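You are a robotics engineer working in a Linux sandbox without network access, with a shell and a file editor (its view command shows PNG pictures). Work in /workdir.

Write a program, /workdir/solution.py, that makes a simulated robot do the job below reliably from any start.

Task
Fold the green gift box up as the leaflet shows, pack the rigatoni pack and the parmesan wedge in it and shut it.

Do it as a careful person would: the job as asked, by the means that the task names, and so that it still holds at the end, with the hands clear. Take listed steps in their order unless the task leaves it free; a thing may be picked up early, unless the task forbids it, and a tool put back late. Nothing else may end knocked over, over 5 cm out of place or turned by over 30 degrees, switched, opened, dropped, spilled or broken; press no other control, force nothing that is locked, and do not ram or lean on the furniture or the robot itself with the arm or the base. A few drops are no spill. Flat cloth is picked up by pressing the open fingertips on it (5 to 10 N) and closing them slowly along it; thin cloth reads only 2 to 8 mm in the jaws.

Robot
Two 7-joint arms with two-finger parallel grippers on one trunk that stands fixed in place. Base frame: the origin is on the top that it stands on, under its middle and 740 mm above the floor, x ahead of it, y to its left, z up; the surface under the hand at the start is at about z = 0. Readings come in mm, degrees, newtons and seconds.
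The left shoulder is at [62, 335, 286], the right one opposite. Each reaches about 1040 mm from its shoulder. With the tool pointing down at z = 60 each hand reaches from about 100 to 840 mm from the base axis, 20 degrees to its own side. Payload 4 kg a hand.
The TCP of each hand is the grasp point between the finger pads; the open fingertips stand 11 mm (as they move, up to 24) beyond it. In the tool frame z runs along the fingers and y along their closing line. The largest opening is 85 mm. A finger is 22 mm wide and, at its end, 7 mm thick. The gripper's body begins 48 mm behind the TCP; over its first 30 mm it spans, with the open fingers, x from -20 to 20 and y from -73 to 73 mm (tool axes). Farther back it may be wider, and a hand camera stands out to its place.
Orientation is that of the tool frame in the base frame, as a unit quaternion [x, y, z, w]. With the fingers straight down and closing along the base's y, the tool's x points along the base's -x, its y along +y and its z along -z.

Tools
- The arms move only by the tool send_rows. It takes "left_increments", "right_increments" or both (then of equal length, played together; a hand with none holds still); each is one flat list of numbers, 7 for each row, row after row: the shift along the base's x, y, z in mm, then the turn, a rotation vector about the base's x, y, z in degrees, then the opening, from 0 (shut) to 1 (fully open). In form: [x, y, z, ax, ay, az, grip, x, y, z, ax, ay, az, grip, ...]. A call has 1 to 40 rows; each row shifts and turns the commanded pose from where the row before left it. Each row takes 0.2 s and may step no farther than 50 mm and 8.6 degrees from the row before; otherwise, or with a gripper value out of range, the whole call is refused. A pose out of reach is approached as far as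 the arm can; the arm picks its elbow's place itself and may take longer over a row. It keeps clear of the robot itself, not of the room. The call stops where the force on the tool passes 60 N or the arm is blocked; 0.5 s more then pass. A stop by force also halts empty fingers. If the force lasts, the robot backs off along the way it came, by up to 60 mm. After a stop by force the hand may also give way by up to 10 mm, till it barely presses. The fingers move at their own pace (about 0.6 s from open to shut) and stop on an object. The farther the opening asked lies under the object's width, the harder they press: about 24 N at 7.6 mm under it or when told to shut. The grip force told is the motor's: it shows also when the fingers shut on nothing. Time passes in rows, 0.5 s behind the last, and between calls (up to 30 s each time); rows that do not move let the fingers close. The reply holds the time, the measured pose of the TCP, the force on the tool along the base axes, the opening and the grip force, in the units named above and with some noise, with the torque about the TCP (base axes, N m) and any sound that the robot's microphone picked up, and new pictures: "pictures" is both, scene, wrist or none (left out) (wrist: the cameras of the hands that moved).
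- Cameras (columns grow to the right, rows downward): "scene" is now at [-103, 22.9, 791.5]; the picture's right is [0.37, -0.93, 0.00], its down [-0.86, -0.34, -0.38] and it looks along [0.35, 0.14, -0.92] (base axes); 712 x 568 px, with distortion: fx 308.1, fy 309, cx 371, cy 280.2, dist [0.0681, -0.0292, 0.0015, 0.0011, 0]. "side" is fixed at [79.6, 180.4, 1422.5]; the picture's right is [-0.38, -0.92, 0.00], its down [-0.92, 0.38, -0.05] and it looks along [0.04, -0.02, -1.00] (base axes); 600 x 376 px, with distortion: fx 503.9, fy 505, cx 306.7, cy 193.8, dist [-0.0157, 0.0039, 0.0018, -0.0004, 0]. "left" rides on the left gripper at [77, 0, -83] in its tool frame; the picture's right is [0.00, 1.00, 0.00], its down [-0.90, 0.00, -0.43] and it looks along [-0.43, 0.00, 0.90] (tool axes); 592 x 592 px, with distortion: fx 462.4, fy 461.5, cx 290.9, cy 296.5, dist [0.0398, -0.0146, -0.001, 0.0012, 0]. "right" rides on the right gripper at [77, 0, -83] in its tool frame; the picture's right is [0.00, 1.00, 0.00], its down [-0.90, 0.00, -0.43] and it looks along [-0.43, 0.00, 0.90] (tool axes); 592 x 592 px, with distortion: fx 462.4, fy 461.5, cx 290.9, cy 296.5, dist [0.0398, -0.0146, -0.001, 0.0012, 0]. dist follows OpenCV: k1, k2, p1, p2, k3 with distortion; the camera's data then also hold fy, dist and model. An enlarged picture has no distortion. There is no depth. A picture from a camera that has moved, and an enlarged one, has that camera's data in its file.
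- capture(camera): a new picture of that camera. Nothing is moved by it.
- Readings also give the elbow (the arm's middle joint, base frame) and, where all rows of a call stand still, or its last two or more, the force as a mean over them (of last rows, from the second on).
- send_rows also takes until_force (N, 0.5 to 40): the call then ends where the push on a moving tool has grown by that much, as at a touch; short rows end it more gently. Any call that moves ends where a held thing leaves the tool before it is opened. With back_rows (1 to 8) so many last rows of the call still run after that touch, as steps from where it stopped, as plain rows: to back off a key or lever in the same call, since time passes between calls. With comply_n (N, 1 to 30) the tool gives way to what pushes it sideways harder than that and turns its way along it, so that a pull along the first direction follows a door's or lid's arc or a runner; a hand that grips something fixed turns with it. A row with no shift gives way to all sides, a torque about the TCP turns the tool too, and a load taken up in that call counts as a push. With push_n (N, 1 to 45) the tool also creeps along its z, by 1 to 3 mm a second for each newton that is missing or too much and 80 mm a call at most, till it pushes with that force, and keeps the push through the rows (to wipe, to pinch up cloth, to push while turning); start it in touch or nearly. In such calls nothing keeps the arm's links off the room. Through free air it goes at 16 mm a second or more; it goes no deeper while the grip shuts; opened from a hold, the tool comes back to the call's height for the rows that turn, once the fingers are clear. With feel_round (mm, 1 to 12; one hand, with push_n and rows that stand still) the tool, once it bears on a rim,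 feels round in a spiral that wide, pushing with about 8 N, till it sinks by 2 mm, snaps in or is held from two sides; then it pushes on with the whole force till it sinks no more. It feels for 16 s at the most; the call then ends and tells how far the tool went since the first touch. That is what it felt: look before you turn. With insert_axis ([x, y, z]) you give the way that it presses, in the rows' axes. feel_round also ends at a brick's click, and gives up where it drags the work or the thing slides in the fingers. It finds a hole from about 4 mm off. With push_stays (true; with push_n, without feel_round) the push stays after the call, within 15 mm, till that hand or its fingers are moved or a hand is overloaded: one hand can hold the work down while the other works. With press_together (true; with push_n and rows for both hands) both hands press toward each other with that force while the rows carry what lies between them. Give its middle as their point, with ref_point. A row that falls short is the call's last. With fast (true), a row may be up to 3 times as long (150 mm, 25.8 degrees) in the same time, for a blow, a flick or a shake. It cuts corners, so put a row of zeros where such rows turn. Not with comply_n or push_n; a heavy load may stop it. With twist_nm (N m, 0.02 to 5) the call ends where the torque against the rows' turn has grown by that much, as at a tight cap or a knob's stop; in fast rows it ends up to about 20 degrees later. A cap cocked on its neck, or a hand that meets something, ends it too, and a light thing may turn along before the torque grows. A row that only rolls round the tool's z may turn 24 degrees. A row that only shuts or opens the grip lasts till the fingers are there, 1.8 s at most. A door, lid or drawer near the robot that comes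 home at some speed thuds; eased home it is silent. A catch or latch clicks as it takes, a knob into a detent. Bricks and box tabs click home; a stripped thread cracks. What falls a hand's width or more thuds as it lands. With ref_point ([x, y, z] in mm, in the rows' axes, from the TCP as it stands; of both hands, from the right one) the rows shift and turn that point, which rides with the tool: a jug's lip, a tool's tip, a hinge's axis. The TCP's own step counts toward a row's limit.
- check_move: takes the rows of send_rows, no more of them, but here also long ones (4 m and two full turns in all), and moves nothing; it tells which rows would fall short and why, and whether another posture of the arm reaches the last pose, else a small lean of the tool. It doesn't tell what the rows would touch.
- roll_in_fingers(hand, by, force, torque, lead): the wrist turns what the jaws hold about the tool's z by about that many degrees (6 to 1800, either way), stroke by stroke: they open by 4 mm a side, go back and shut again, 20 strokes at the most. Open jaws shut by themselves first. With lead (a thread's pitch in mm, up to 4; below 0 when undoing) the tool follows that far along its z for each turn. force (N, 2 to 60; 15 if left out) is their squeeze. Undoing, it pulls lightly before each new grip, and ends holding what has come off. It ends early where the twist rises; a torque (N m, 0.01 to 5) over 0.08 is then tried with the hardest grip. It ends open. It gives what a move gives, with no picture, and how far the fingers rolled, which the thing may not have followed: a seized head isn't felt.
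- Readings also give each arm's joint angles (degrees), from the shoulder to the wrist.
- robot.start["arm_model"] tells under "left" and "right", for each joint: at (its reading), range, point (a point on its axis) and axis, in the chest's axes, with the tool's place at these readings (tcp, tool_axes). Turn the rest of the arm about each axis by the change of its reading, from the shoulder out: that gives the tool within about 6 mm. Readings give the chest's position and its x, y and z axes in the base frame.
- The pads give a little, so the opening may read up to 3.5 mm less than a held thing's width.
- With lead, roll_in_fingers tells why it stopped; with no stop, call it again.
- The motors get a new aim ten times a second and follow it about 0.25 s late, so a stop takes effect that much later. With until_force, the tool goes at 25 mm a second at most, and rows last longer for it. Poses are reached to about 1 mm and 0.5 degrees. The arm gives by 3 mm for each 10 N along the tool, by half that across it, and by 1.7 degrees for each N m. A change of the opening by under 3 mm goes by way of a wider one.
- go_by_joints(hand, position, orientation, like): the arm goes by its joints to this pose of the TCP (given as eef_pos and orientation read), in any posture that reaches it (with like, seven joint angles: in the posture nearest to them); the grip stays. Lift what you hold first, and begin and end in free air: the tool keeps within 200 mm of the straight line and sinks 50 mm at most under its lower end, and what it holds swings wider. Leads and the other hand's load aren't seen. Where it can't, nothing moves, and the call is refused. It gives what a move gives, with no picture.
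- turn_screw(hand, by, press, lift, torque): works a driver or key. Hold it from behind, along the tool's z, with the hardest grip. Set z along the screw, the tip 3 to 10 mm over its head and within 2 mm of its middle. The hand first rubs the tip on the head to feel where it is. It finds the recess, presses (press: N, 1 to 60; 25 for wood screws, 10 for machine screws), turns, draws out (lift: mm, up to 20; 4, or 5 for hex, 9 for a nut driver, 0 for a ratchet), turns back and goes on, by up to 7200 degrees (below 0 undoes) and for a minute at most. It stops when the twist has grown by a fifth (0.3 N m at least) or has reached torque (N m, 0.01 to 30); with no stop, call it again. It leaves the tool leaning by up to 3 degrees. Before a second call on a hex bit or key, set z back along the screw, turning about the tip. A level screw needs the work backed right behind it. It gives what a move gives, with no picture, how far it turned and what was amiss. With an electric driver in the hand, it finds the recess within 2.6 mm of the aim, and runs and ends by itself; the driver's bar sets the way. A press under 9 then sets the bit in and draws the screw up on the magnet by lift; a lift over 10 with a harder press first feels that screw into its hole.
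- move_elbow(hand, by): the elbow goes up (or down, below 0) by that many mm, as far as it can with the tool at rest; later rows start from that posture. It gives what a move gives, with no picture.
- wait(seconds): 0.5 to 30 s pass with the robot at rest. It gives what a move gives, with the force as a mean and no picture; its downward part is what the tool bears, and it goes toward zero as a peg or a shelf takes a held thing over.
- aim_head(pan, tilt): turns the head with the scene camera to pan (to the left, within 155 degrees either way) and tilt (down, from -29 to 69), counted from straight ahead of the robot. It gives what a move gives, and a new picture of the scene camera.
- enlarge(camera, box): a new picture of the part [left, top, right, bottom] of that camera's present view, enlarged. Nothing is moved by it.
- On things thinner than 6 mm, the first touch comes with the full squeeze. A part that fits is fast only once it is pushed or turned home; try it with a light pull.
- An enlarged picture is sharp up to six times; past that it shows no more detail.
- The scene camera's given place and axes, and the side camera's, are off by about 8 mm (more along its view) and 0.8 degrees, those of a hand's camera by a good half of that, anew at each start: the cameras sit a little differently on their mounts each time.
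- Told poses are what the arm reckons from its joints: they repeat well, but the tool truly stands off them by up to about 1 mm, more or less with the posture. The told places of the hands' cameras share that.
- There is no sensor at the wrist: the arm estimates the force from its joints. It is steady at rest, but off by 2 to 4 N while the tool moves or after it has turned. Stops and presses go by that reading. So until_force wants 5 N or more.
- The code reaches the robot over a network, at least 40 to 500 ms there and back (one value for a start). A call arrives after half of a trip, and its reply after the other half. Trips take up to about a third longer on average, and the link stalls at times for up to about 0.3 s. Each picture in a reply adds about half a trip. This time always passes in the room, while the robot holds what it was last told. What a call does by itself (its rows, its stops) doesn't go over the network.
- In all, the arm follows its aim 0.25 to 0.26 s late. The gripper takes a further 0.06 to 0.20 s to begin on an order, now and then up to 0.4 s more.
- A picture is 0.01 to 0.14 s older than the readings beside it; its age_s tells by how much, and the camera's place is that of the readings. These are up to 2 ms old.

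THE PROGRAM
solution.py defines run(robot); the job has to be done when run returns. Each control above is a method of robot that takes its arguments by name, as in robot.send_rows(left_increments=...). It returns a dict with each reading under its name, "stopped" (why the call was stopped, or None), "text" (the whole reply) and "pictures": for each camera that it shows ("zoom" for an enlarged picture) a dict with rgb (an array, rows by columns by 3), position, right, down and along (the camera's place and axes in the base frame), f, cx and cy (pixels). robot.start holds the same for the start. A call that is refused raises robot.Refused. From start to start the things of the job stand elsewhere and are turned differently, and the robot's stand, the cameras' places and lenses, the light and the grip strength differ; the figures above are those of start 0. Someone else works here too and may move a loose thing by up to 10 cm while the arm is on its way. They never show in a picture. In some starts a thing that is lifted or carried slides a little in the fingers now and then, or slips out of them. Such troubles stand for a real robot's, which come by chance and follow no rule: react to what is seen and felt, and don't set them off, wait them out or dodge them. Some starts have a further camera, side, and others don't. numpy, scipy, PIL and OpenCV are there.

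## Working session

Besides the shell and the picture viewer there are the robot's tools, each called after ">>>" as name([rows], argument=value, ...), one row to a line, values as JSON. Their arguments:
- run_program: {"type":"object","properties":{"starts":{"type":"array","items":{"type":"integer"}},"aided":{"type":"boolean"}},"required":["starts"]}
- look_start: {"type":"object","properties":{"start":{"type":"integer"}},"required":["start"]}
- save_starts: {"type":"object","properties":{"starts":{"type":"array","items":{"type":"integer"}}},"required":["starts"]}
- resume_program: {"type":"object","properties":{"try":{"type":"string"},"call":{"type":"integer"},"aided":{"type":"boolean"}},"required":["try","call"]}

Start 0 reads:
time: 0.0
left_eef_pos: [443.8, 492.8, 295.3]
left_orientation: [0.0, 1.0, -0.002, 0.0]
left_contact_force: [0.0, 0.0, 0.0]
left_moment: [0.0, 0.0, 0.0]
left_grip_width: 85.2
left_grasp_force: 0.1
left_joint angles: [17.4, 21.5, 57.9, 91.4, -18.7, 77.5, -137.2]
left_elbow: [215.0, 290.0, 675.0]
right_eef_pos: [371.2, 64.4, 312.0]
right_orientation: [0.001, 1.0, 0.001, 0.0]
right_contact_force: [0.0, 0.0, 0.0]
right_moment: [0.0, 0.0, 0.0]
right_grip_width: 85.2
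right_grasp_force: 0.0
right_joint angles: [52.2, 26.8, 1.2, 70.4, -0.6, 82.7, 128.8]
right_elbow: [180.9, -183.1, 661.0]
chest position: [0.1, 0.2, 285.9]
chest axes: [[1.0, -0.0002, 0.0], [0.0002, 1.0, 0.0], [0.0, 0.0, 1.0]]
head pan, tilt: [21.9, 67.6]
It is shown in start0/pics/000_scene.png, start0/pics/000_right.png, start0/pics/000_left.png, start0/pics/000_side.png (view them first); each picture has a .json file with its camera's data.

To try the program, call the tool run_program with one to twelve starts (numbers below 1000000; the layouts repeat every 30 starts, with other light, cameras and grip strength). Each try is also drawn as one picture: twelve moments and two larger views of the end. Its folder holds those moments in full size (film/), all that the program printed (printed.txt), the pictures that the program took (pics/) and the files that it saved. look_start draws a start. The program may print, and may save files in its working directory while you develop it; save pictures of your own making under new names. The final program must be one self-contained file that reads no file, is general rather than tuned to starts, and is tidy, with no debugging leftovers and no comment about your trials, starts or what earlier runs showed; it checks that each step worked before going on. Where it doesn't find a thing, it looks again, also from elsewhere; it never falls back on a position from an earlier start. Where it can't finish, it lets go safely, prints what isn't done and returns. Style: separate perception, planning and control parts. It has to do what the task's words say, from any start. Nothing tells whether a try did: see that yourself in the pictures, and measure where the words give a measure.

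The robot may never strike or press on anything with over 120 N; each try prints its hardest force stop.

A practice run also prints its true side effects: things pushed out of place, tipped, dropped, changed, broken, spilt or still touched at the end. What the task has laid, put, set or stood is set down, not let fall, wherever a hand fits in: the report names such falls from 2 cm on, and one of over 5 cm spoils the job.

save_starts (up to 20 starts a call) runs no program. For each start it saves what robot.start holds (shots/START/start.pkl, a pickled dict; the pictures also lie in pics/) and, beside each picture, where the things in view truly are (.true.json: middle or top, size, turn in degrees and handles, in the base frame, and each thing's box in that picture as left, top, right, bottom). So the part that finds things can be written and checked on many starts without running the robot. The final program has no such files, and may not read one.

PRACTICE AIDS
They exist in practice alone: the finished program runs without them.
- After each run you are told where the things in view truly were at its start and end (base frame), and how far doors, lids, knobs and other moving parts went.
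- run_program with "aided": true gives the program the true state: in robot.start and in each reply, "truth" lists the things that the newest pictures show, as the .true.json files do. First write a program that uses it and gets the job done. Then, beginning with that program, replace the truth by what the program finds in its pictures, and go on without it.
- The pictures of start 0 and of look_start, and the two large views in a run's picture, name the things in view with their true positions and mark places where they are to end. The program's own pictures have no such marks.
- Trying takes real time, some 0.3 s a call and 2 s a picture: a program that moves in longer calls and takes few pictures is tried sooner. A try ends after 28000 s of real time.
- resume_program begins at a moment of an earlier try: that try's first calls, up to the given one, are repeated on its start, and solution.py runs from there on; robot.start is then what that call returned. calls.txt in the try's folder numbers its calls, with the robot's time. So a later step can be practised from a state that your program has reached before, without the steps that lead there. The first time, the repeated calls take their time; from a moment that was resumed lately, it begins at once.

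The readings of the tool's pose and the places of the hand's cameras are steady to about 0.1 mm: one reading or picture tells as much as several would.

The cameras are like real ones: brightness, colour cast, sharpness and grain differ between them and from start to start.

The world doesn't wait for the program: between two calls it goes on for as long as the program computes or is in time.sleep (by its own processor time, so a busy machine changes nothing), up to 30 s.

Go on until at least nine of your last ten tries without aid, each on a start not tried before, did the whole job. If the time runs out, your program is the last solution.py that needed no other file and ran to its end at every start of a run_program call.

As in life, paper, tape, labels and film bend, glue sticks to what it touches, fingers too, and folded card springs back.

```bash
cd /workdir; ls -laR . | head -100; nproc; free -g
```

```text
.:
total 16
drwxr-xr-x  4 agent agent 4096 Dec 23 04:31 .
drwxr-xr-x 22 root  root  4096 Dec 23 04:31 ..
drwxr-xr-x  2 agent agent 4096 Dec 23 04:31 pics
drwxr-xr-x  3 agent agent 4096 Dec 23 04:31 start0

./pics:
total 8
drwxr-xr-x 2 agent agent 4096 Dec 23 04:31 .
drwxr-xr-x 4 agent agent 4096 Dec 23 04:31 ..

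./start0:
total 12
drwxr-xr-x 3 agent agent 4096 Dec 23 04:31 .
drwxr-xr-x 4 agent agent 4096 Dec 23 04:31 ..
drwxr-xr-x 2 agent agent 4096 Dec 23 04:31 pics

./start0/pics:
total 1596
drwxr-xr-x 2 agent agent   4096 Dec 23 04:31 .
drwxr-xr-x 3 agent agent   4096 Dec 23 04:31 ..
-rw-r--r-- 1 agent agent    271 Jan  1  1970 000_left.json
-rw-r--r-- 1 agent agent 452129 Jan  1  1970 000_left.png
-rw-r--r-- 1 agent agent    268 Jan  1  1970 000_right.json
-rw-r--r-- 1 agent agent 417600 Jan  1  1970 000_right.png
-rw-r--r-- 1 agent agent    271 Jan  1  1970 000_scene.json
-rw-r--r-- 1 agent agent 511350 Jan  1  1970 000_scene.png
-rw-r--r-- 1 agent agent    273 Jan  1  1970 000_side.json
-rw-r--r-- 1 agent agent 223103 Jan  1  1970 000_side.png
2
               total        used        free      shared  buff/cache   available
Mem:               3           0           3           0           0           3
Swap:              0           0           0
```

View /workdir/start0/pics/000_scene.png

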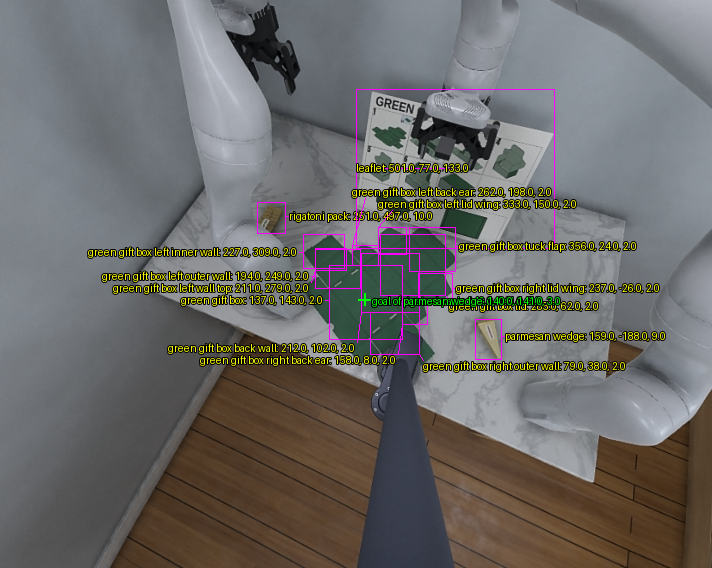

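View /workdir/start0/pics/000_right.png

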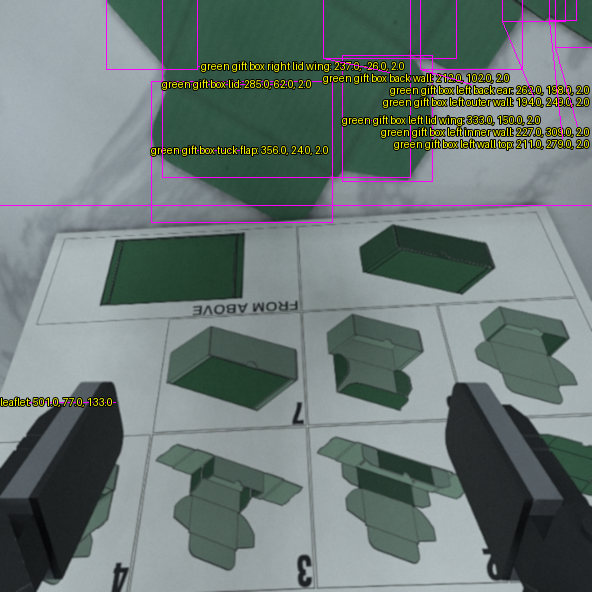

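View /workdir/start0/pics/000_left.png

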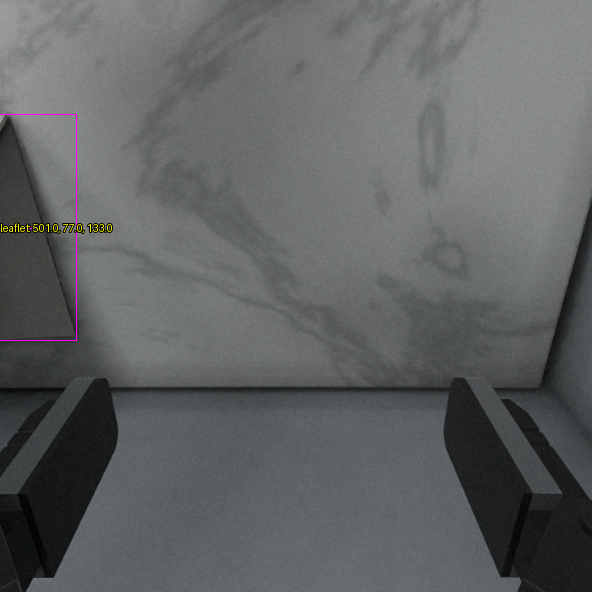

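View /workdir/start0/pics/000_side.png

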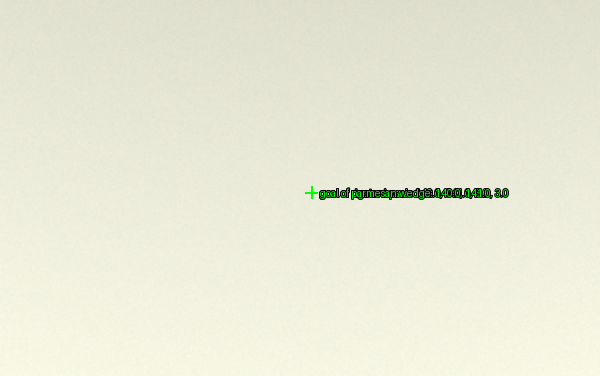

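>>> save_starts(starts=[0,1,2,3,4,5,6,7,8,9,10,11,12,13,14,15,16,17,18,19])

```text
shots/0: start.pkl, pics/000_scene.true.json, pics/000_right.true.json, pics/000_left.true.json, pics/000_side.true.json
shots/1: start.pkl, pics/000_scene.true.json, pics/000_right.true.json, pics/000_left.true.json, pics/000_side.true.json
shots/2: start.pkl, pics/000_scene.true.json, pics/000_right.true.json, pics/000_left.true.json, pics/000_side.true.json
shots/3: start.pkl, pics/000_scene.true.json, pics/000_right.true.json, pics/000_left.true.json, pics/000_side.true.json
shots/4: start.pkl, pics/000_scene.true.json, pics/000_right.true.json, pics/000_left.true.json, pics/000_side.true.json
shots/5: start.pkl, pics/000_scene.true.json, pics/000_right.true.json, pics/000_left.true.json, pics/000_side.true.json
shots/6: start.pkl, pics/000_scene.true.json, pics/000_right.true.json, pics/000_left.true.json, pics/000_side.true.json
shots/7: start.pkl, pics/000_scene.true.json, pics/000_right.true.json, pics/000_left.true.json, pics/000_side.true.json
shots/8: start.pkl, pics/000_scene.true.json, pics/000_right.true.json, pics/000_left.true.json, pics/000_side.true.json
shots/9: start.pkl, pics/000_scene.true.json, pics/000_right.true.json, pics/000_left.true.json, pics/000_side.true.json
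shots/10: start.pkl, pics/000_scene.true.json, pics/000_right.true.json, pics/000_left.true.json, pics/000_side.true.json
shots/11: start.pkl, pics/000_scene.true.json, pics/000_right.true.json, pics/000_left.true.json, pics/000_side.true.json
shots/12: start.pkl, pics/000_scene.true.json, pics/000_right.true.json, pics/000_left.true.json, pics/000_side.true.json
shots/13: start.pkl, pics/000_scene.true.json, pics/000_right.true.json, pics/000_left.true.json, pics/000_side.true.json
shots/14: start.pkl, pics/000_scene.true.json, pics/000_right.true.json, pics/000_left.true.json, pics/000_side.true.json
shots/15: start.pkl, pics/000_scene.true.json, pics/000_right.true.json, pics/000_left.true.json, pics/000_side.true.json
shots/16: start.pkl, pics/000_scene.true.json, pics/000_right.true.json, pics/000_left.true.json, pics/000_side.true.json
shots/17: start.pkl, pics/000_scene.true.json, pics/000_right.true.json, pics/000_left.true.json, pics/000_side.true.json
shots/18: start.pkl, pics/000_scene.true.json, pics/000_right.true.json, pics/000_left.true.json, pics/000_side.true.json
shots/19: start.pkl, pics/000_scene.true.json, pics/000_right.true.json, pics/000_left.true.json, pics/000_side.true.json
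```

```bash
cd /workdir; cat start0/pics/*.json; ls shots shots/0 shots/0/pics; python3 --version; pip list 2>/dev/null
```

```text
{"position": [366.1, 492.5, 378.5], "right": [-0.0012, 1.0, -0.0023], "down": [0.9027, 0.002, 0.4302], "along": [0.4302, -0.0016, -0.9027], "f": 462.4, "cx": 290.9, "cy": 296.5, "fy": 461.5, "dist": [0.0398, -0.0146, -0.001, 0.0012, 0], "model": "radial", "age_s": 0.037}{"position": [293.8, 63.6, 395.7], "right": [0.0001, 1.0, 0.0023], "down": [0.9028, -0.0011, 0.4301], "along": [0.4301, 0.0022, -0.9028], "f": 462.4, "cx": 290.9, "cy": 296.5, "fy": 461.5, "dist": [0.0398, -0.0146, -0.001, 0.0012, 0], "model": "radial", "age_s": 0.03}{"position": [-103.0, 22.9, 791.5], "right": [0.3725, -0.928, 0.0], "down": [-0.858, -0.3444, -0.3811], "along": [0.3537, 0.1419, -0.9245], "f": 308.1, "cx": 371.0, "cy": 280.2, "fy": 309.0, "dist": [0.0681, -0.0292, 0.0015, 0.0011, 0], "model": "radial", "age_s": 0.033}{"position": [79.6, 180.4, 1422.5], "right": [-0.3814, -0.9244, 0.0], "down": [-0.9234, 0.381, -0.0472], "along": [0.0436, -0.018, -0.9989], "f": 503.9, "cx": 306.7, "cy": 193.8, "fy": 505.0, "dist": [-0.0157, 0.0039, 0.0018, -0.0004, 0], "model": "radial", "age_s": 0.022}shots:
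0
1
10
11
12
13
14
15
16
17
18
19
2
3
4
5
6
7
8
9

shots/0:
pics
start.pkl

shots/0/pics:
000_left.json
000_left.png
000_left.true.json
000_right.json
000_right.png
000_right.true.json
000_scene.json
000_scene.png
000_scene.true.json
000_side.json
000_side.png
000_side.true.json
Python 3.13.15
```

>>> save_starts(starts=[20,21,22,23,24,25,26,27,28,29])

```text
shots/20: start.pkl, pics/000_scene.true.json, pics/000_right.true.json, pics/000_left.true.json, pics/000_side.true.json
shots/21: start.pkl, pics/000_scene.true.json, pics/000_right.true.json, pics/000_left.true.json, pics/000_side.true.json
shots/22: start.pkl, pics/000_scene.true.json, pics/000_right.true.json, pics/000_left.true.json, pics/000_side.true.json
shots/23: start.pkl, pics/000_scene.true.json, pics/000_right.true.json, pics/000_left.true.json, pics/000_side.true.json
shots/24: start.pkl, pics/000_scene.true.json, pics/000_right.true.json, pics/000_left.true.json, pics/000_side.true.json
shots/25: start.pkl, pics/000_scene.true.json, pics/000_right.true.json, pics/000_left.true.json, pics/000_side.true.json
shots/26: start.pkl, pics/000_scene.true.json, pics/000_right.true.json, pics/000_left.true.json, pics/000_side.true.json
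shots/27: start.pkl, pics/000_scene.true.json, pics/000_right.true.json, pics/000_left.true.json, pics/000_side.true.json
shots/28: start.pkl, pics/000_scene.true.json, pics/000_right.true.json, pics/000_left.true.json, pics/000_side.true.json
shots/29: start.pkl, pics/000_scene.true.json, pics/000_right.true.json, pics/000_left.true.json, pics/000_side.true.json
```

```bash
cd /workdir; cat shots/0/pics/000_scene.true.json; echo; python3 -c "
import pickle,pprint
s=pickle.load(open('shots/0/start.pkl','rb'))
for k,v in s.items():
    if k=='pictures':
        for c,p in v.items(): print(c,{a:(b if a!='rgb' else b.shape) for a,b in p.items()})
    else: print(k,repr(v))
"; python3 -c "
import importlib.metadata as m
print([ (d.name,d.version) for d in m.distributions()])"; which gcc g++ cc
```

```text
{"time_s": 0.0, "things": [{"name": "green gift box", "centre": [137.0, 143.0, 2.0], "size": [176.0, 108.0, 3.0], "yaw": -119.0, "tilt": 0, "foot_top_z": [0.0, 3.0], "box": [329, 265, 402, 339]}, {"name": "rigatoni pack", "centre": [251.0, 497.0, 10.0], "size": [110.0, 54.0, 19.0], "yaw": -178.0, "tilt": 0, "foot_top_z": [0.0, 19.0], "box": [257, 202, 285, 233]}, {"name": "green gift box inside", "top": [140.0, 141.0, 3.0], "size": [132.0, 81.0], "yaw": -119.0}, {"name": "parmesan wedge", "centre": [159.0, -188.0, 9.0], "size": [94.0, 44.0, 18.0], "yaw": -145.0, "tilt": 0, "foot_top_z": [0.0, 18.0], "box": [475, 319, 501, 359]}, {"name": "leaflet", "centre": [501.0, 77.0, 133.0], "size": [420.0, 193.0, 265.0], "yaw": -87.0, "tilt": 0, "foot_top_z": [0.0, 265.0], "box": [356, 89, 554, 248]}, {"name": "green gift box tuck flap", "centre": [356.0, 24.0, 2.0], "handles": [[373.0, 14.0, 2.0]], "moves": "turns", "axis": [-0.48, -0.88, 0.0], "pivot": [331.0, 37.0, 2.0], "now": -0.0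, "shut_open": [90.0, 0.0], "box": [409, 227, 455, 271]}, {"name": "green gift box lid", "centre": [285.0, 62.0, 2.0], "moves": "turns", "axis": [-0.48, -0.88, 0.0], "pivot": [239.0, 87.0, 2.0], "now": -0.0, "shut_open": [90.0, 0.0], "box": [380, 234, 445, 295]}, {"name": "green gift box left lid wing", "centre": [333.0, 150.0, 2.0], "handles": [[354.0, 165.0, 2.0]], "moves": "turns", "axis": [0.88, -0.48, 0.0], "pivot": [321.0, 131.0, 2.0], "now": 0.0, "shut_open": [90.0, 0.0], "box": [378, 227, 406, 254]}, {"name": "green gift box right lid wing", "centre": [237.0, -26.0, 2.0], "handles": [[236.0, -51.0, 2.0]], "moves": "turns", "axis": [-0.88, 0.48, 0.0], "pivot": [247.0, -5.0, 2.0], "now": 0.0, "shut_open": [90.0, 0.0], "box": [418, 273, 452, 300]}, {"name": "green gift box back wall", "centre": [212.0, 102.0, 2.0], "moves": "turns", "axis": [-0.48, -0.88, 0.0], "pivot": [184.0, 117.0, 2.0], "now": -0.0, "shut_open": [90.0, 0.0], "box": [361, 253, 419, 312]}, {"name": "green gift box left back ear", "centre": [262.0, 198.0, 2.0], "handles": [[268.0, 216.0, 2.0]], "moves": "turns", "axis": [0.88, -0.48, 0.0], "pivot": [253.0, 177.0, 2.0], "now": 0.0, "shut_open": [90.0, 0.0], "box": [352, 245, 378, 265]}, {"name": "green gift box right back ear", "centre": [158.0, 8.0, 2.0], "handles": [[146.0, -7.0, 2.0]], "moves": "turns", "axis": [-0.88, 0.48, 0.0], "pivot": [172.0, 27.0, 2.0], "now": 0.0, "shut_open": [90.0, 0.0], "box": [402, 298, 427, 324]}, {"name": "green gift box left outer wall", "centre": [194.0, 249.0, 2.0], "moves": "turns", "axis": [0.88, -0.48, 0.0], "pivot": [179.0, 221.0, 2.0], "now": -0.0, "shut_open": [90.0, 0.0], "box": [315, 249, 360, 288]}, {"name": "green gift box left inner wall", "centre": [227.0, 309.0, 2.0], "handles": [[238.0, 330.0, 2.0]],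 "moves": "turns", "axis": [0.88, -0.48, 0.0], "pivot": [212.0, 282.0, 2.0], "now": 0.0, "shut_open": [90.0, 0.0], "box": [303, 234, 344, 268]}, {"name": "green gift box left wall top", "centre": [211.0, 279.0, 2.0], "moves": "turns", "axis": [0.88, -0.48, 0.0], "pivot": [209.0, 276.0, 2.0], "now": 0.0, "shut_open": [90.0, 0.0], "box": [315, 248, 346, 270]}, {"name": "green gift box right outer wall", "centre": [79.0, 38.0, 2.0], "moves": "turns", "axis": [-0.88, 0.48, 0.0], "pivot": [94.0, 66.0, 2.0], "now": -0.0, "shut_open": [90.0, 0.0], "box": [370, 312, 419, 354]}]}
stopped None
text 'time: 0.0\nleft_eef_pos: [443.8, 492.8, 295.3]\nleft_orientation: [0.0, 1.0, -0.002, 0.0]\nleft_contact_force: [0.0, 0.0, 0.0]\nleft_moment: [0.0, 0.0, 0.0]\nleft_grip_width: 85.2\nleft_grasp_force: 0.1\nleft_joint angles: [17.4, 21.5, 57.9, 91.4, -18.7, 77.5, -137.2]\nleft_elbow: [215.0, 290.0, 675.0]\nright_eef_pos: [371.2, 64.4, 312.0]\nright_orientation: [0.001, 1.0, 0.001, 0.0]\nright_contact_force: [0.0, 0.0, 0.0]\nright_moment: [0.0, 0.0, 0.0]\nright_grip_width: 85.2\nright_grasp_force: 0.0\nright_joint angles: [52.2, 26.8, 1.2, 70.4, -0.6, 82.7, 128.8]\nright_elbow: [180.9, -183.1, 661.0]\nchest position: [0.1, 0.2, 285.9]\nchest axes: [[1.0, -0.0002, 0.0], [0.0002, 1.0, 0.0], [0.0, 0.0, 1.0]]\nhead pan, tilt: [21.9, 67.6]'
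time 0.0
left_eef_pos [443.8, 492.8, 295.3]
left_orientation [0.0, 1.0, -0.002, 0.0]
left_contact_force [0.0, 0.0, 0.0]
left_moment [0.0, 0.0, 0.0]
left_grip_width 85.2
left_grasp_force 0.1
left_joint angles [17.4, 21.5, 57.9, 91.4, -18.7, 77.5, -137.2]
left_elbow [215.0, 290.0, 675.0]
right_eef_pos [371.2, 64.4, 312.0]
right_orientation [0.001, 1.0, 0.001, 0.0]
right_contact_force [0.0, 0.0, 0.0]
right_moment [0.0, 0.0, 0.0]
right_grip_width 85.2
right_grasp_force 0.0
right_joint angles [52.2, 26.8, 1.2, 70.4, -0.6, 82.7, 128.8]
right_elbow [180.9, -183.1, 661.0]
chest position [0.1, 0.2, 285.9]
chest axes [[1.0, -0.0002, 0.0], [0.0002, 1.0, 0.0], [0.0, 0.0, 1.0]]
head pan, tilt [21.9, 67.6]
scene {'position': array([-103. ,   22.9,  791.5]), 'right': array([ 0.3725, -0.928 ,  0.    ]), 'down': array([-0.858 , -0.3444, -0.3811]), 'along': array([ 0.3537,  0.1419, -0.9245]), 'f': 308.1, 'cx': 371.0, 'cy': 280.2, 'fy': 309.0, 'dist': array([ 0.0681, -0.0292,  0.0015,  0.0011,  0.    ]), 'model': 'radial', 'age_s': 0.033, 'rgb': (568, 712, 3)}
right {'position': array([293.8,  63.6, 395.7]), 'right': array([1.0e-04, 1.0e+00, 2.3e-03]), 'down': array([ 0.9028, -0.0011,  0.4301]), 'along': array([ 0.4301,  0.0022, -0.9028]), 'f': 462.4, 'cx': 290.9, 'cy': 296.5, 'fy': 461.5, 'dist': array([ 0.0398, -0.0146, -0.001 ,  0.0012,  0.    ]), 'model': 'radial', 'age_s': 0.03, 'rgb': (592, 592, 3)}
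left {'position': array([366.1, 492.5, 378.5]), 'right': array([-0.0012,  1.    , -0.0023]), 'down': array([0.9027, 0.002 , 0.4302]), 'along': array([ 0.4302, -0.0016, -0.9027]), 'f': 462.4, 'cx': 290.9, 'cy': 296.5, 'fy': 461.5, 'dist': array([ 0.0398, -0.0146, -0.001 ,  0.0012,  0.    ]), 'model': 'radial', 'age_s': 0.037, 'rgb': (592, 592, 3)}
side {'position': array([  79.6,  180.4, 1422.5]), 'right': array([-0.3814, -0.9244,  0.    ]), 'down': array([-0.9234,  0.381 , -0.0472]), 'along': array([ 0.0436, -0.018 , -0.9989]), 'f': 503.9, 'cx': 306.7, 'cy': 193.8, 'fy': 505.0, 'dist': array([-0.0157,  0.0039,  0.0018, -0.0004,  0.    ]), 'model': 'radial', 'age_s': 0.022, 'rgb': (376, 600, 3)}
arm_model {'left': {'at': [17.39, 21.53, 57.85, 91.41, -18.65, 77.54, -137.21], 'range': [[-175.0, 175.0], [-126.0, 126.0], [-175.0, 175.0], [2.0, 145.0], [-175.0, 175.0], [-117.0, 117.0], [-175.0, 175.0]], 'point': [[60.0, 330.0, -128.3], [61.6, 335.1, 0.0], [137.2, 318.1, 195.7], [214.6, 290.3, 389.5], [367.8, 423.7, 342.0], [443.8, 493.7, 318.9], [443.8, 493.2, 151.5]], 'axis': [[0.0, 0.0, -1.0], [0.2989, 0.9543, 0.0], [0.3502, -0.1097, 0.9302], [-0.5926, 0.7432, 0.3107], [0.7165, 0.6626, -0.2181], [-0.6792, 0.734, -0.0015], [-0.0008, -0.0027, -1.0]], 'slides': [False, False, False, False, False, False, False], 'tcp': [443.7, 492.8, 9.4], 'tool_axes': [[-1.0, 0.0001, 0.0008], [0.0001, 1.0, -0.0027], [-0.0008, -0.0027, -1.0]]}, 'right': {'at': [52.19, 26.83, 1.15, 70.45, -0.62, 82.66, 128.82], 'range': [[-175.0, 175.0], [-126.0, 126.0], [-175.0, 175.0], [2.0, 145.0], [-175.0, 175.0], [-117.0, 117.0], [-175.0, 175.0]], 'point': [[60.0, -330.0, -128.3], [64.2, -333.3, 0.0], [127.5, -262.2, 187.8], [180.7, -183.2, 375.5], [305.6, -18.3, 349.0], [371.4, 63.6, 335.6], [371.2, 64.1, 168.2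]], 'axis': [[0.0, 0.0, 1.0], [-0.7901, 0.613, 0.0], [-0.2766, -0.3566, -0.8924], [-0.7789, 0.627, -0.0091], [-0.6229, -0.772, 0.1265], [-0.7781, 0.6281, 0.0016], [0.0004, -0.002, 1.0]], 'slides': [False, False, False, False, False, False, False], 'tcp': [371.2, 64.3, 26.1], 'tool_axes': [[-1.0, 0.0016, 0.0004], [0.0016, 1.0, 0.002], [-0.0004, 0.002, -1.0]]}}
[('opencv-python-headless', '4.12.0.88'), ('PyOpenGL', '3.1.10'), ('scipy', '1.16.1'), ('pillow', '12.3.0'), ('fsspec', '2024.12.0'), ('numpy', '2.3.5'), ('absl-py', '2.2.2'), ('glfw', '2.10.0'), ('mujoco', '3.10.0'), ('etils', '1.12.0'), ('typing_extensions', '4.15.0'), ('importlib_resources', '6.4.4'), ('zipp', '3.21.0')]which: no gcc in (/usr/local/sbin:/usr/local/bin:/usr/sbin:/usr/bin:/sbin:/bin)
which: no g++ in (/usr/local/sbin:/usr/local/bin:/usr/sbin:/usr/bin:/sbin:/bin)
which: no cc in (/usr/local/sbin:/usr/local/bin:/usr/sbin:/usr/bin:/sbin:/bin)
```

```bash
cd /workdir; mkdir -p dev; cat > dev/overview.py <<'E'
import json,glob,cv2,numpy as np,pickle
ims=[]
for s in range(30):
    t=json.load(open(f'shots/{s}/pics/000_scene.true.json'))['things']
    st=pickle.load(open(f'shots/{s}/start.pkl','rb'))
    print(s,list(st['pictures']),st['chest position'],st['left_eef_pos'],st['right_eef_pos'],st['head pan, tilt'])
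    for x in t:
        if 'size' in x: print('    ',x['name'],x.get('centre',x.get('top')),x['size'],x['yaw'])
    im=cv2.imread(f'shots/{s}/pics/000_scene.png')
    cv2.putText(im,str(s),(10,40),0,1.2,(0,0,255),2)
    ims.append(im)
for k in range(5):
    g=[cv2.resize(i,(712,568)) for i in ims[k*6:k*6+6]]
    cv2.imwrite(f'dev/ov{k}.png',np.vstack([np.hstack(g[:3]),np.hstack(g[3:])]))
E
python3 dev/overview.py
```

```text
0 ['scene', 'right', 'left', 'side'] [0.1, 0.2, 285.9] [443.8, 492.8, 295.3] [371.2, 64.4, 312.0] [21.9, 67.6]
     green gift box [137.0, 143.0, 2.0] [176.0, 108.0, 3.0] -119.0
     rigatoni pack [251.0, 497.0, 10.0] [110.0, 54.0, 19.0] -178.0
     green gift box inside [140.0, 141.0, 3.0] [132.0, 81.0] -119.0
     parmesan wedge [159.0, -188.0, 9.0] [94.0, 44.0, 18.0] -145.0
     leaflet [501.0, 77.0, 133.0] [420.0, 193.0, 265.0] -87.0
1 ['scene', 'right', 'left', 'side'] [-0.1, 0.0, 285.9] [510.0, 564.7, 271.4] [452.2, 87.4, 262.1] [10.0, 63.3]
     green gift box [120.0, 131.0, 2.0] [176.0, 108.0, 3.0] -100.0
     rigatoni pack [305.0, 305.0, 10.0] [110.0, 54.0, 19.0] -30.0
     green gift box inside [124.0, 131.0, 3.0] [132.0, 81.0] -100.0
     parmesan wedge [346.0, -131.0, 9.0] [94.0, 44.0, 18.0] -43.0
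     leaflet [506.0, 148.0, 133.0] [420.0, 193.0, 265.0] -88.0
2 ['scene', 'right', 'left', 'side'] [0.2, -0.0, 285.6] [434.0, 452.6, 237.0] [374.3, 41.8, 308.4] [16.6, 66.9]
     green gift box [78.0, 164.0, 2.0] [176.0, 108.0, 3.0] -68.0
     rigatoni pack [286.0, 429.0, 10.0] [110.0, 54.0, 19.0] 54.0
     green gift box inside [82.0, 166.0, 3.0] [132.0, 81.0] -68.0
     parmesan wedge [264.0, -80.0, 9.0] [94.0, 44.0, 18.0] -147.0
     leaflet [501.0, 176.0, 133.0] [420.0, 193.0, 265.0] -90.0
3 ['scene', 'right', 'left', 'side'] [-0.1, -0.0, 285.8] [385.6, 563.1, 341.5] [369.5, 68.7, 233.6] [8.8, 67.6]
     green gift box [109.0, 151.0, 2.0] [176.0, 108.0, 3.0] -95.0
     rigatoni pack [300.0, 367.0, 10.0] [110.0, 54.0, 19.0] -123.0
     green gift box inside [113.0, 151.0, 3.0] [132.0, 81.0] -95.0
     parmesan wedge [379.0, -241.0, 9.0] [94.0, 44.0, 18.0] 117.0
     leaflet [502.0, 109.0, 133.0] [420.0, 193.0, 265.0] -87.0
4 ['scene', 'right', 'left', 'side'] [0.1, 0.0, 285.8] [428.4, 167.0, 290.3] [481.4, -252.7, 302.3] [3.7, 66.2]
     green gift box [136.0, -31.0, 2.0] [176.0, 108.0, 3.0] -90.0
     rigatoni pack [317.0, 268.0, 10.0] [110.0, 54.0, 19.0] -164.0
     green gift box inside [140.0, -31.0, 3.0] [132.0, 81.0] -90.0
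     parmesan wedge [370.0, -218.0, 9.0] [94.0, 44.0, 18.0] 100.0
     leaflet [521.0, 35.0, 133.0] [420.0, 193.0, 265.0] -88.0
5 ['scene', 'right', 'left', 'side'] [0.2, -0.1, 285.6] [377.1, -6.7, 255.5] [392.8, -488.9, 332.3] [-18.4, 67.2]
     green gift box [108.0, -162.0, 2.0] [176.0, 108.0, 3.0] -76.0
     rigatoni pack [198.0, 126.0, 10.0] [110.0, 54.0, 19.0] 94.0
     green gift box inside [112.0, -162.0, 3.0] [132.0, 81.0] -76.0
     parmesan wedge [285.0, -415.0, 9.0] [94.0, 44.0, 18.0] -40.0
     leaflet [503.0, -150.0, 133.0] [420.0, 193.0, 265.0] -83.0
6 ['scene', 'right', 'left', 'side'] [-0.1, -0.0, 285.6] [406.0, 453.2, 302.2] [376.6, 0.4, 266.5] [21.5, 68.8]
     green gift box [67.0, 163.0, 2.0] [176.0, 108.0, 3.0] -122.0
     rigatoni pack [323.0, 267.0, 10.0] [110.0, 54.0, 19.0] 166.0
     green gift box inside [71.0, 161.0, 3.0] [132.0, 81.0] -122.0
     parmesan wedge [299.0, -153.0, 9.0] [94.0, 44.0, 18.0] -101.0
     leaflet [512.0, 99.0, 133.0] [420.0, 193.0, 265.0] -87.0
7 ['scene', 'right', 'left', 'side'] [-0.1, -0.1, 285.9] [62.7, 676.7, 258.8] [375.2, 24.2, 296.5] [15.7, 65.7]
     green gift box [80.0, 157.0, 2.0] [176.0, 108.0, 3.0] -91.0
     rigatoni pack [180.0, 429.0, 10.0] [110.0, 54.0, 19.0] 73.0
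     green gift box inside [84.0, 157.0, 3.0] [132.0, 81.0] -91.0
     parmesan wedge [362.0, -162.0, 9.0] [94.0, 44.0, 18.0] -107.0
     leaflet [519.0, 221.0, 133.0] [420.0, 193.0, 265.0] -91.0
8 ['scene', 'right', 'left', 'side'] [-0.0, -0.1, 286.0] [454.0, 600.6, 285.6] [371.6, 58.1, 300.2] [14.0, 62.2]
     green gift box [38.0, 162.0, 2.0] [176.0, 108.0, 3.0] -101.0
     rigatoni pack [193.0, 416.0, 10.0] [110.0, 54.0, 19.0] 119.0
     green gift box inside [41.0, 162.0, 3.0] [132.0, 81.0] -101.0
     parmesan wedge [143.0, -113.0, 9.0] [94.0, 44.0, 18.0] -157.0
     leaflet [466.0, 205.0, 133.0] [420.0, 193.0, 265.0] -88.0
9 ['scene', 'right', 'left', 'side'] [-0.0, -0.1, 286.0] [539.0, -68.3, 308.4] [487.1, -573.5, 257.8] [-0.3, 68.2]
     green gift box [107.0, -149.0, 2.0] [176.0, 108.0, 3.0] -86.0
     rigatoni pack [154.0, 175.0, 10.0] [110.0, 54.0, 19.0] -40.0
     green gift box inside [111.0, -149.0, 3.0] [132.0, 81.0] -86.0
     parmesan wedge [382.0, -307.0, 9.0] [94.0, 44.0, 18.0] 172.0
     leaflet [508.0, 30.0, 133.0] [420.0, 193.0, 265.0] -93.0
10 ['scene', 'right', 'left', 'side'] [-0.2, -0.0, 285.8] [432.4, 528.8, 243.5] [376.1, 6.1, 331.3] [18.6, 67.4]
     green gift box [47.0, 159.0, 2.0] [176.0, 108.0, 3.0] -85.0
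     rigatoni pack [186.0, 439.0, 10.0] [110.0, 54.0, 19.0] 18.0
     green gift box inside [51.0, 159.0, 3.0] [132.0, 81.0] -85.0
     parmesan wedge [281.0, -80.0, 9.0] [94.0, 44.0, 18.0] -31.0
     leaflet [473.0, 143.0, 133.0] [420.0, 193.0, 265.0] -88.0
11 ['scene', 'right', 'left', 'side'] [-0.1, -0.1, 285.7] [418.3, 467.2, 310.8] [375.8, 17.3, 319.2] [18.8, 68.8]
     green gift box [126.0, 158.0, 2.0] [176.0, 108.0, 3.0] -62.0
     rigatoni pack [398.0, 475.0, 10.0] [110.0, 54.0, 19.0] -42.0
     green gift box inside [129.0, 160.0, 3.0] [132.0, 81.0] -62.0
     parmesan wedge [177.0, -127.0, 9.0] [94.0, 44.0, 18.0] 35.0
     leaflet [504.0, 92.0, 133.0] [420.0, 193.0, 265.0] -98.0
12 ['scene', 'right', 'left', 'side'] [-0.1, 0.1, 285.7] [437.5, 612.7, 278.3] [374.0, 40.0, 288.2] [26.5, 68.8]
     green gift box [128.0, 131.0, 2.0] [176.0, 108.0, 3.0] -108.0
     rigatoni pack [298.0, 370.0, 10.0] [110.0, 54.0, 19.0] -100.0
     green gift box inside [132.0, 130.0, 3.0] [132.0, 81.0] -108.0
     parmesan wedge [367.0, -130.0, 9.0] [94.0, 44.0, 18.0] 98.0
     leaflet [505.0, 181.0, 133.0] [420.0, 193.0, 265.0] -89.0
13 ['scene', 'right', 'left', 'side'] [0.1, 0.1, 285.8] [430.2, 332.9, 332.2] [373.7, -43.4, 310.5] [-9.6, 66.1]
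     green gift box [123.0, 89.0, 2.0] [176.0, 108.0, 3.0] -87.0
     rigatoni pack [312.0, 318.0, 10.0] [110.0, 54.0, 19.0] -93.0
     green gift box inside [127.0, 89.0, 3.0] [132.0, 81.0] -87.0
     parmesan wedge [240.0, -366.0, 9.0] [94.0, 44.0, 18.0] -131.0
     leaflet [504.0, 54.0, 133.0] [420.0, 193.0, 265.0] -88.0
14 ['scene', 'right', 'left', 'side'] [0.1, -0.1, 285.8] [426.6, 609.9, 276.1] [376.5, 15.0, 327.4] [15.0, 67.9]
     green gift box [102.0, 167.0, 2.0] [176.0, 108.0, 3.0] -126.0
     rigatoni pack [324.0, 333.0, 10.0] [110.0, 54.0, 19.0] -68.0
     green gift box inside [105.0, 164.0, 3.0] [132.0, 81.0] -126.0
     parmesan wedge [221.0, -122.0, 9.0] [94.0, 44.0, 18.0] 177.0
     leaflet [506.0, 81.0, 133.0] [420.0, 193.0, 265.0] -83.0
15 ['scene', 'right', 'left', 'side'] [-0.1, 0.1, 285.8] [393.3, 450.5, 332.5] [375.9, 16.0, 272.9] [28.4, 68.8]
     green gift box [145.0, 161.0, 2.0] [176.0, 108.0, 3.0] -125.0
     rigatoni pack [391.0, 250.0, 10.0] [110.0, 54.0, 19.0] -79.0
     green gift box inside [149.0, 159.0, 3.0] [132.0, 81.0] -125.0
     parmesan wedge [159.0, -95.0, 9.0] [94.0, 44.0, 18.0] 110.0
     leaflet [511.0, -94.0, 133.0] [420.0, 193.0, 265.0] -92.0
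16 ['scene', 'right', 'left', 'side'] [0.1, 0.1, 285.8] [368.9, 73.7, 337.4] [484.2, -247.1, 296.1] [-1.5, 64.6]
     green gift box [136.0, -46.0, 2.0] [176.0, 108.0, 3.0] -97.0
     rigatoni pack [283.0, 262.0, 10.0] [110.0, 54.0, 19.0] 167.0
     green gift box inside [140.0, -47.0, 3.0] [132.0, 81.0] -97.0
     parmesan wedge [338.0, -267.0, 9.0] [94.0, 44.0, 18.0] -98.0
     leaflet [531.0, 18.0, 133.0] [420.0, 193.0, 265.0] -89.0
17 ['scene', 'right', 'left', 'side'] [-0.1, 0.1, 285.9] [371.8, -56.3, 334.5] [427.5, -483.9, 253.5] [-0.7, 70.8]
     green gift box [103.0, -149.0, 2.0] [176.0, 108.0, 3.0] -84.0
     rigatoni pack [184.0, 210.0, 10.0] [110.0, 54.0, 19.0] -173.0
     green gift box inside [107.0, -148.0, 3.0] [132.0, 81.0] -84.0
     parmesan wedge [286.0, -342.0, 9.0] [94.0, 44.0, 18.0] -35.0
     leaflet [507.0, 0.0, 133.0] [420.0, 193.0, 265.0] -85.0
18 ['scene', 'right', 'left', 'side'] [-0.1, -0.0, 285.8] [451.9, -85.4, 304.2] [420.1, -465.1, 274.0] [-20.9, 68.8]
     green gift box [110.0, -117.0, 2.0] [176.0, 108.0, 3.0] -88.0
     rigatoni pack [177.0, 226.0, 10.0] [110.0, 54.0, 19.0] -142.0
     green gift box inside [114.0, -117.0, 3.0] [132.0, 81.0] -88.0
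     parmesan wedge [292.0, -472.0, 9.0] [94.0, 44.0, 18.0] -169.0
     leaflet [519.0, -194.0, 133.0] [420.0, 193.0, 265.0] -92.0
19 ['scene', 'right', 'left', 'side'] [0.0, -0.3, 285.8] [386.7, 534.6, 335.7] [376.1, 7.3, 340.5] [39.9, 68.8]
     green gift box [141.0, 154.0, 2.0] [176.0, 108.0, 3.0] -115.0
     rigatoni pack [230.0, 464.0, 10.0] [110.0, 54.0, 19.0] 98.0
     green gift box inside [144.0, 152.0, 3.0] [132.0, 81.0] -115.0
     parmesan wedge [148.0, -103.0, 9.0] [94.0, 44.0, 18.0] -172.0
     leaflet [530.0, 205.0, 133.0] [420.0, 193.0, 265.0] -89.0
20 ['scene', 'right', 'left', 'side'] [-0.1, -0.0, 285.7] [484.7, 583.7, 283.0] [451.5, 86.5, 303.0] [22.7, 68.8]
     green gift box [35.0, 166.0, 2.0] [176.0, 108.0, 3.0] -63.0
     rigatoni pack [206.0, 456.0, 10.0] [110.0, 54.0, 19.0] 115.0
     green gift box inside [39.0, 168.0, 3.0] [132.0, 81.0] -63.0
     parmesan wedge [304.0, -52.0, 9.0] [94.0, 44.0, 18.0] -62.0
     leaflet [472.0, 250.0, 133.0] [420.0, 193.0, 265.0] -89.0
21 ['scene', 'right', 'left', 'side'] [0.2, 0.0, 285.8] [452.6, 601.0, 301.1] [375.7, 12.9, 249.0] [26.3, 62.6]
     green gift box [152.0, 156.0, 2.0] [176.0, 108.0, 3.0] -59.0
     rigatoni pack [409.0, 495.0, 10.0] [110.0, 54.0, 19.0] 40.0
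     green gift box inside [155.0, 158.0, 3.0] [132.0, 81.0] -59.0
     parmesan wedge [381.0, -88.0, 9.0] [94.0, 44.0, 18.0] 97.0
     leaflet [527.0, 166.0, 133.0] [420.0, 193.0, 265.0] -91.0
22 ['scene', 'right', 'left', 'side'] [-0.1, 0.2, 285.9] [165.3, 661.5, 243.3] [451.2, 86.8, 285.0] [21.8, 65.9]
     green gift box [135.0, 137.0, 2.0] [176.0, 108.0, 3.0] -108.0
     rigatoni pack [195.0, 451.0, 10.0] [110.0, 54.0, 19.0] -147.0
     green gift box inside [139.0, 136.0, 3.0] [132.0, 81.0] -108.0
     parmesan wedge [144.0, -143.0, 9.0] [94.0, 44.0, 18.0] 147.0
     leaflet [533.0, 152.0, 133.0] [420.0, 193.0, 265.0] -90.0
23 ['scene', 'right', 'left', 'side'] [0.0, 0.0, 285.9] [447.2, 542.7, 256.3] [452.0, 84.7, 242.2] [14.5, 63.6]
     green gift box [62.0, 170.0, 2.0] [176.0, 108.0, 3.0] -74.0
     rigatoni pack [354.0, 444.0, 10.0] [110.0, 54.0, 19.0] 5.0
     green gift box inside [66.0, 171.0, 3.0] [132.0, 81.0] -74.0
     parmesan wedge [312.0, -145.0, 9.0] [94.0, 44.0, 18.0] -100.0
     leaflet [520.0, 135.0, 133.0] [420.0, 193.0, 265.0] -91.0
24 ['scene', 'right', 'left', 'side'] [0.0, -0.1, 285.8] [394.9, 486.3, 313.0] [369.5, 69.9, 210.8] [25.5, 67.7]
     green gift box [48.0, 167.0, 2.0] [176.0, 108.0, 3.0] -58.0
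     rigatoni pack [318.0, 478.0, 10.0] [110.0, 54.0, 19.0] 77.0
     green gift box inside [51.0, 169.0, 3.0] [132.0, 81.0] -58.0
     parmesan wedge [306.0, -4.0, 9.0] [94.0, 44.0, 18.0] 88.0
     leaflet [468.0, 176.0, 133.0] [420.0, 193.0, 265.0] -85.0
25 ['scene', 'right', 'left', 'side'] [0.0, 0.1, 285.6] [542.4, -31.8, 293.3] [458.1, -578.2, 232.1] [-4.6, 65.0]
     green gift box [118.0, -140.0, 2.0] [176.0, 108.0, 3.0] -76.0
     rigatoni pack [265.0, 148.0, 10.0] [110.0, 54.0, 19.0] 104.0
     green gift box inside [121.0, -139.0, 3.0] [132.0, 81.0] -76.0
     parmesan wedge [322.0, -323.0, 9.0] [94.0, 44.0, 18.0] 74.0
     leaflet [515.0, -27.0, 133.0] [420.0, 193.0, 265.0] -92.0
26 ['scene', 'right', 'left', 'side'] [0.1, 0.1, 285.8] [543.3, -1.2, 321.5] [498.9, -541.5, 266.7] [-20.7, 66.7]
     green gift box [65.0, -173.0, 2.0] [176.0, 108.0, 3.0] -86.0
     rigatoni pack [395.0, 155.0, 10.0] [110.0, 54.0, 19.0] 17.0
     green gift box inside [69.0, -173.0, 3.0] [132.0, 81.0] -86.0
     parmesan wedge [262.0, -402.0, 9.0] [94.0, 44.0, 18.0] 26.0
     leaflet [505.0, -201.0, 133.0] [420.0, 193.0, 265.0] -85.0
27 ['scene', 'right', 'left', 'side'] [-0.3, -0.0, 285.9] [376.4, 0.6, 275.9] [416.2, -595.9, 286.5] [-4.3, 66.9]
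     green gift box [152.0, -148.0, 2.0] [176.0, 108.0, 3.0] -56.0
     rigatoni pack [256.0, 202.0, 10.0] [110.0, 54.0, 19.0] 121.0
     green gift box inside [155.0, -146.0, 3.0] [132.0, 81.0] -56.0
     parmesan wedge [401.0, -357.0, 9.0] [94.0, 44.0, 18.0] -98.0
     leaflet [516.0, 34.0, 133.0] [420.0, 193.0, 265.0] -87.0
28 ['scene', 'right', 'left', 'side'] [0.1, 0.0, 285.7] [536.5, -85.8, 268.0] [476.3, -514.9, 328.2] [-12.5, 68.8]
     green gift box [91.0, -164.0, 2.0] [176.0, 108.0, 3.0] -76.0
     rigatoni pack [400.0, 57.0, 10.0] [110.0, 54.0, 19.0] -6.0
     green gift box inside [95.0, -163.0, 3.0] [132.0, 81.0] -76.0
     parmesan wedge [254.0, -401.0, 9.0] [94.0, 44.0, 18.0] -39.0
     leaflet [531.0, -246.0, 133.0] [420.0, 193.0, 265.0] -89.0
29 ['scene', 'right', 'left', 'side'] [-0.0, -0.0, 285.7] [435.0, 614.3, 291.5] [370.7, 57.3, 232.7] [14.8, 61.1]
     green gift box [100.0, 176.0, 2.0] [176.0, 108.0, 3.0] -82.0
     rigatoni pack [367.0, 356.0, 10.0] [110.0, 54.0, 19.0] 12.0
     green gift box inside [104.0, 176.0, 3.0] [132.0, 81.0] -82.0
     parmesan wedge [275.0, -83.0, 9.0] [94.0, 44.0, 18.0] 1.0
     leaflet [516.0, 63.0, 133.0] [420.0, 193.0, 265.0] -88.0
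```

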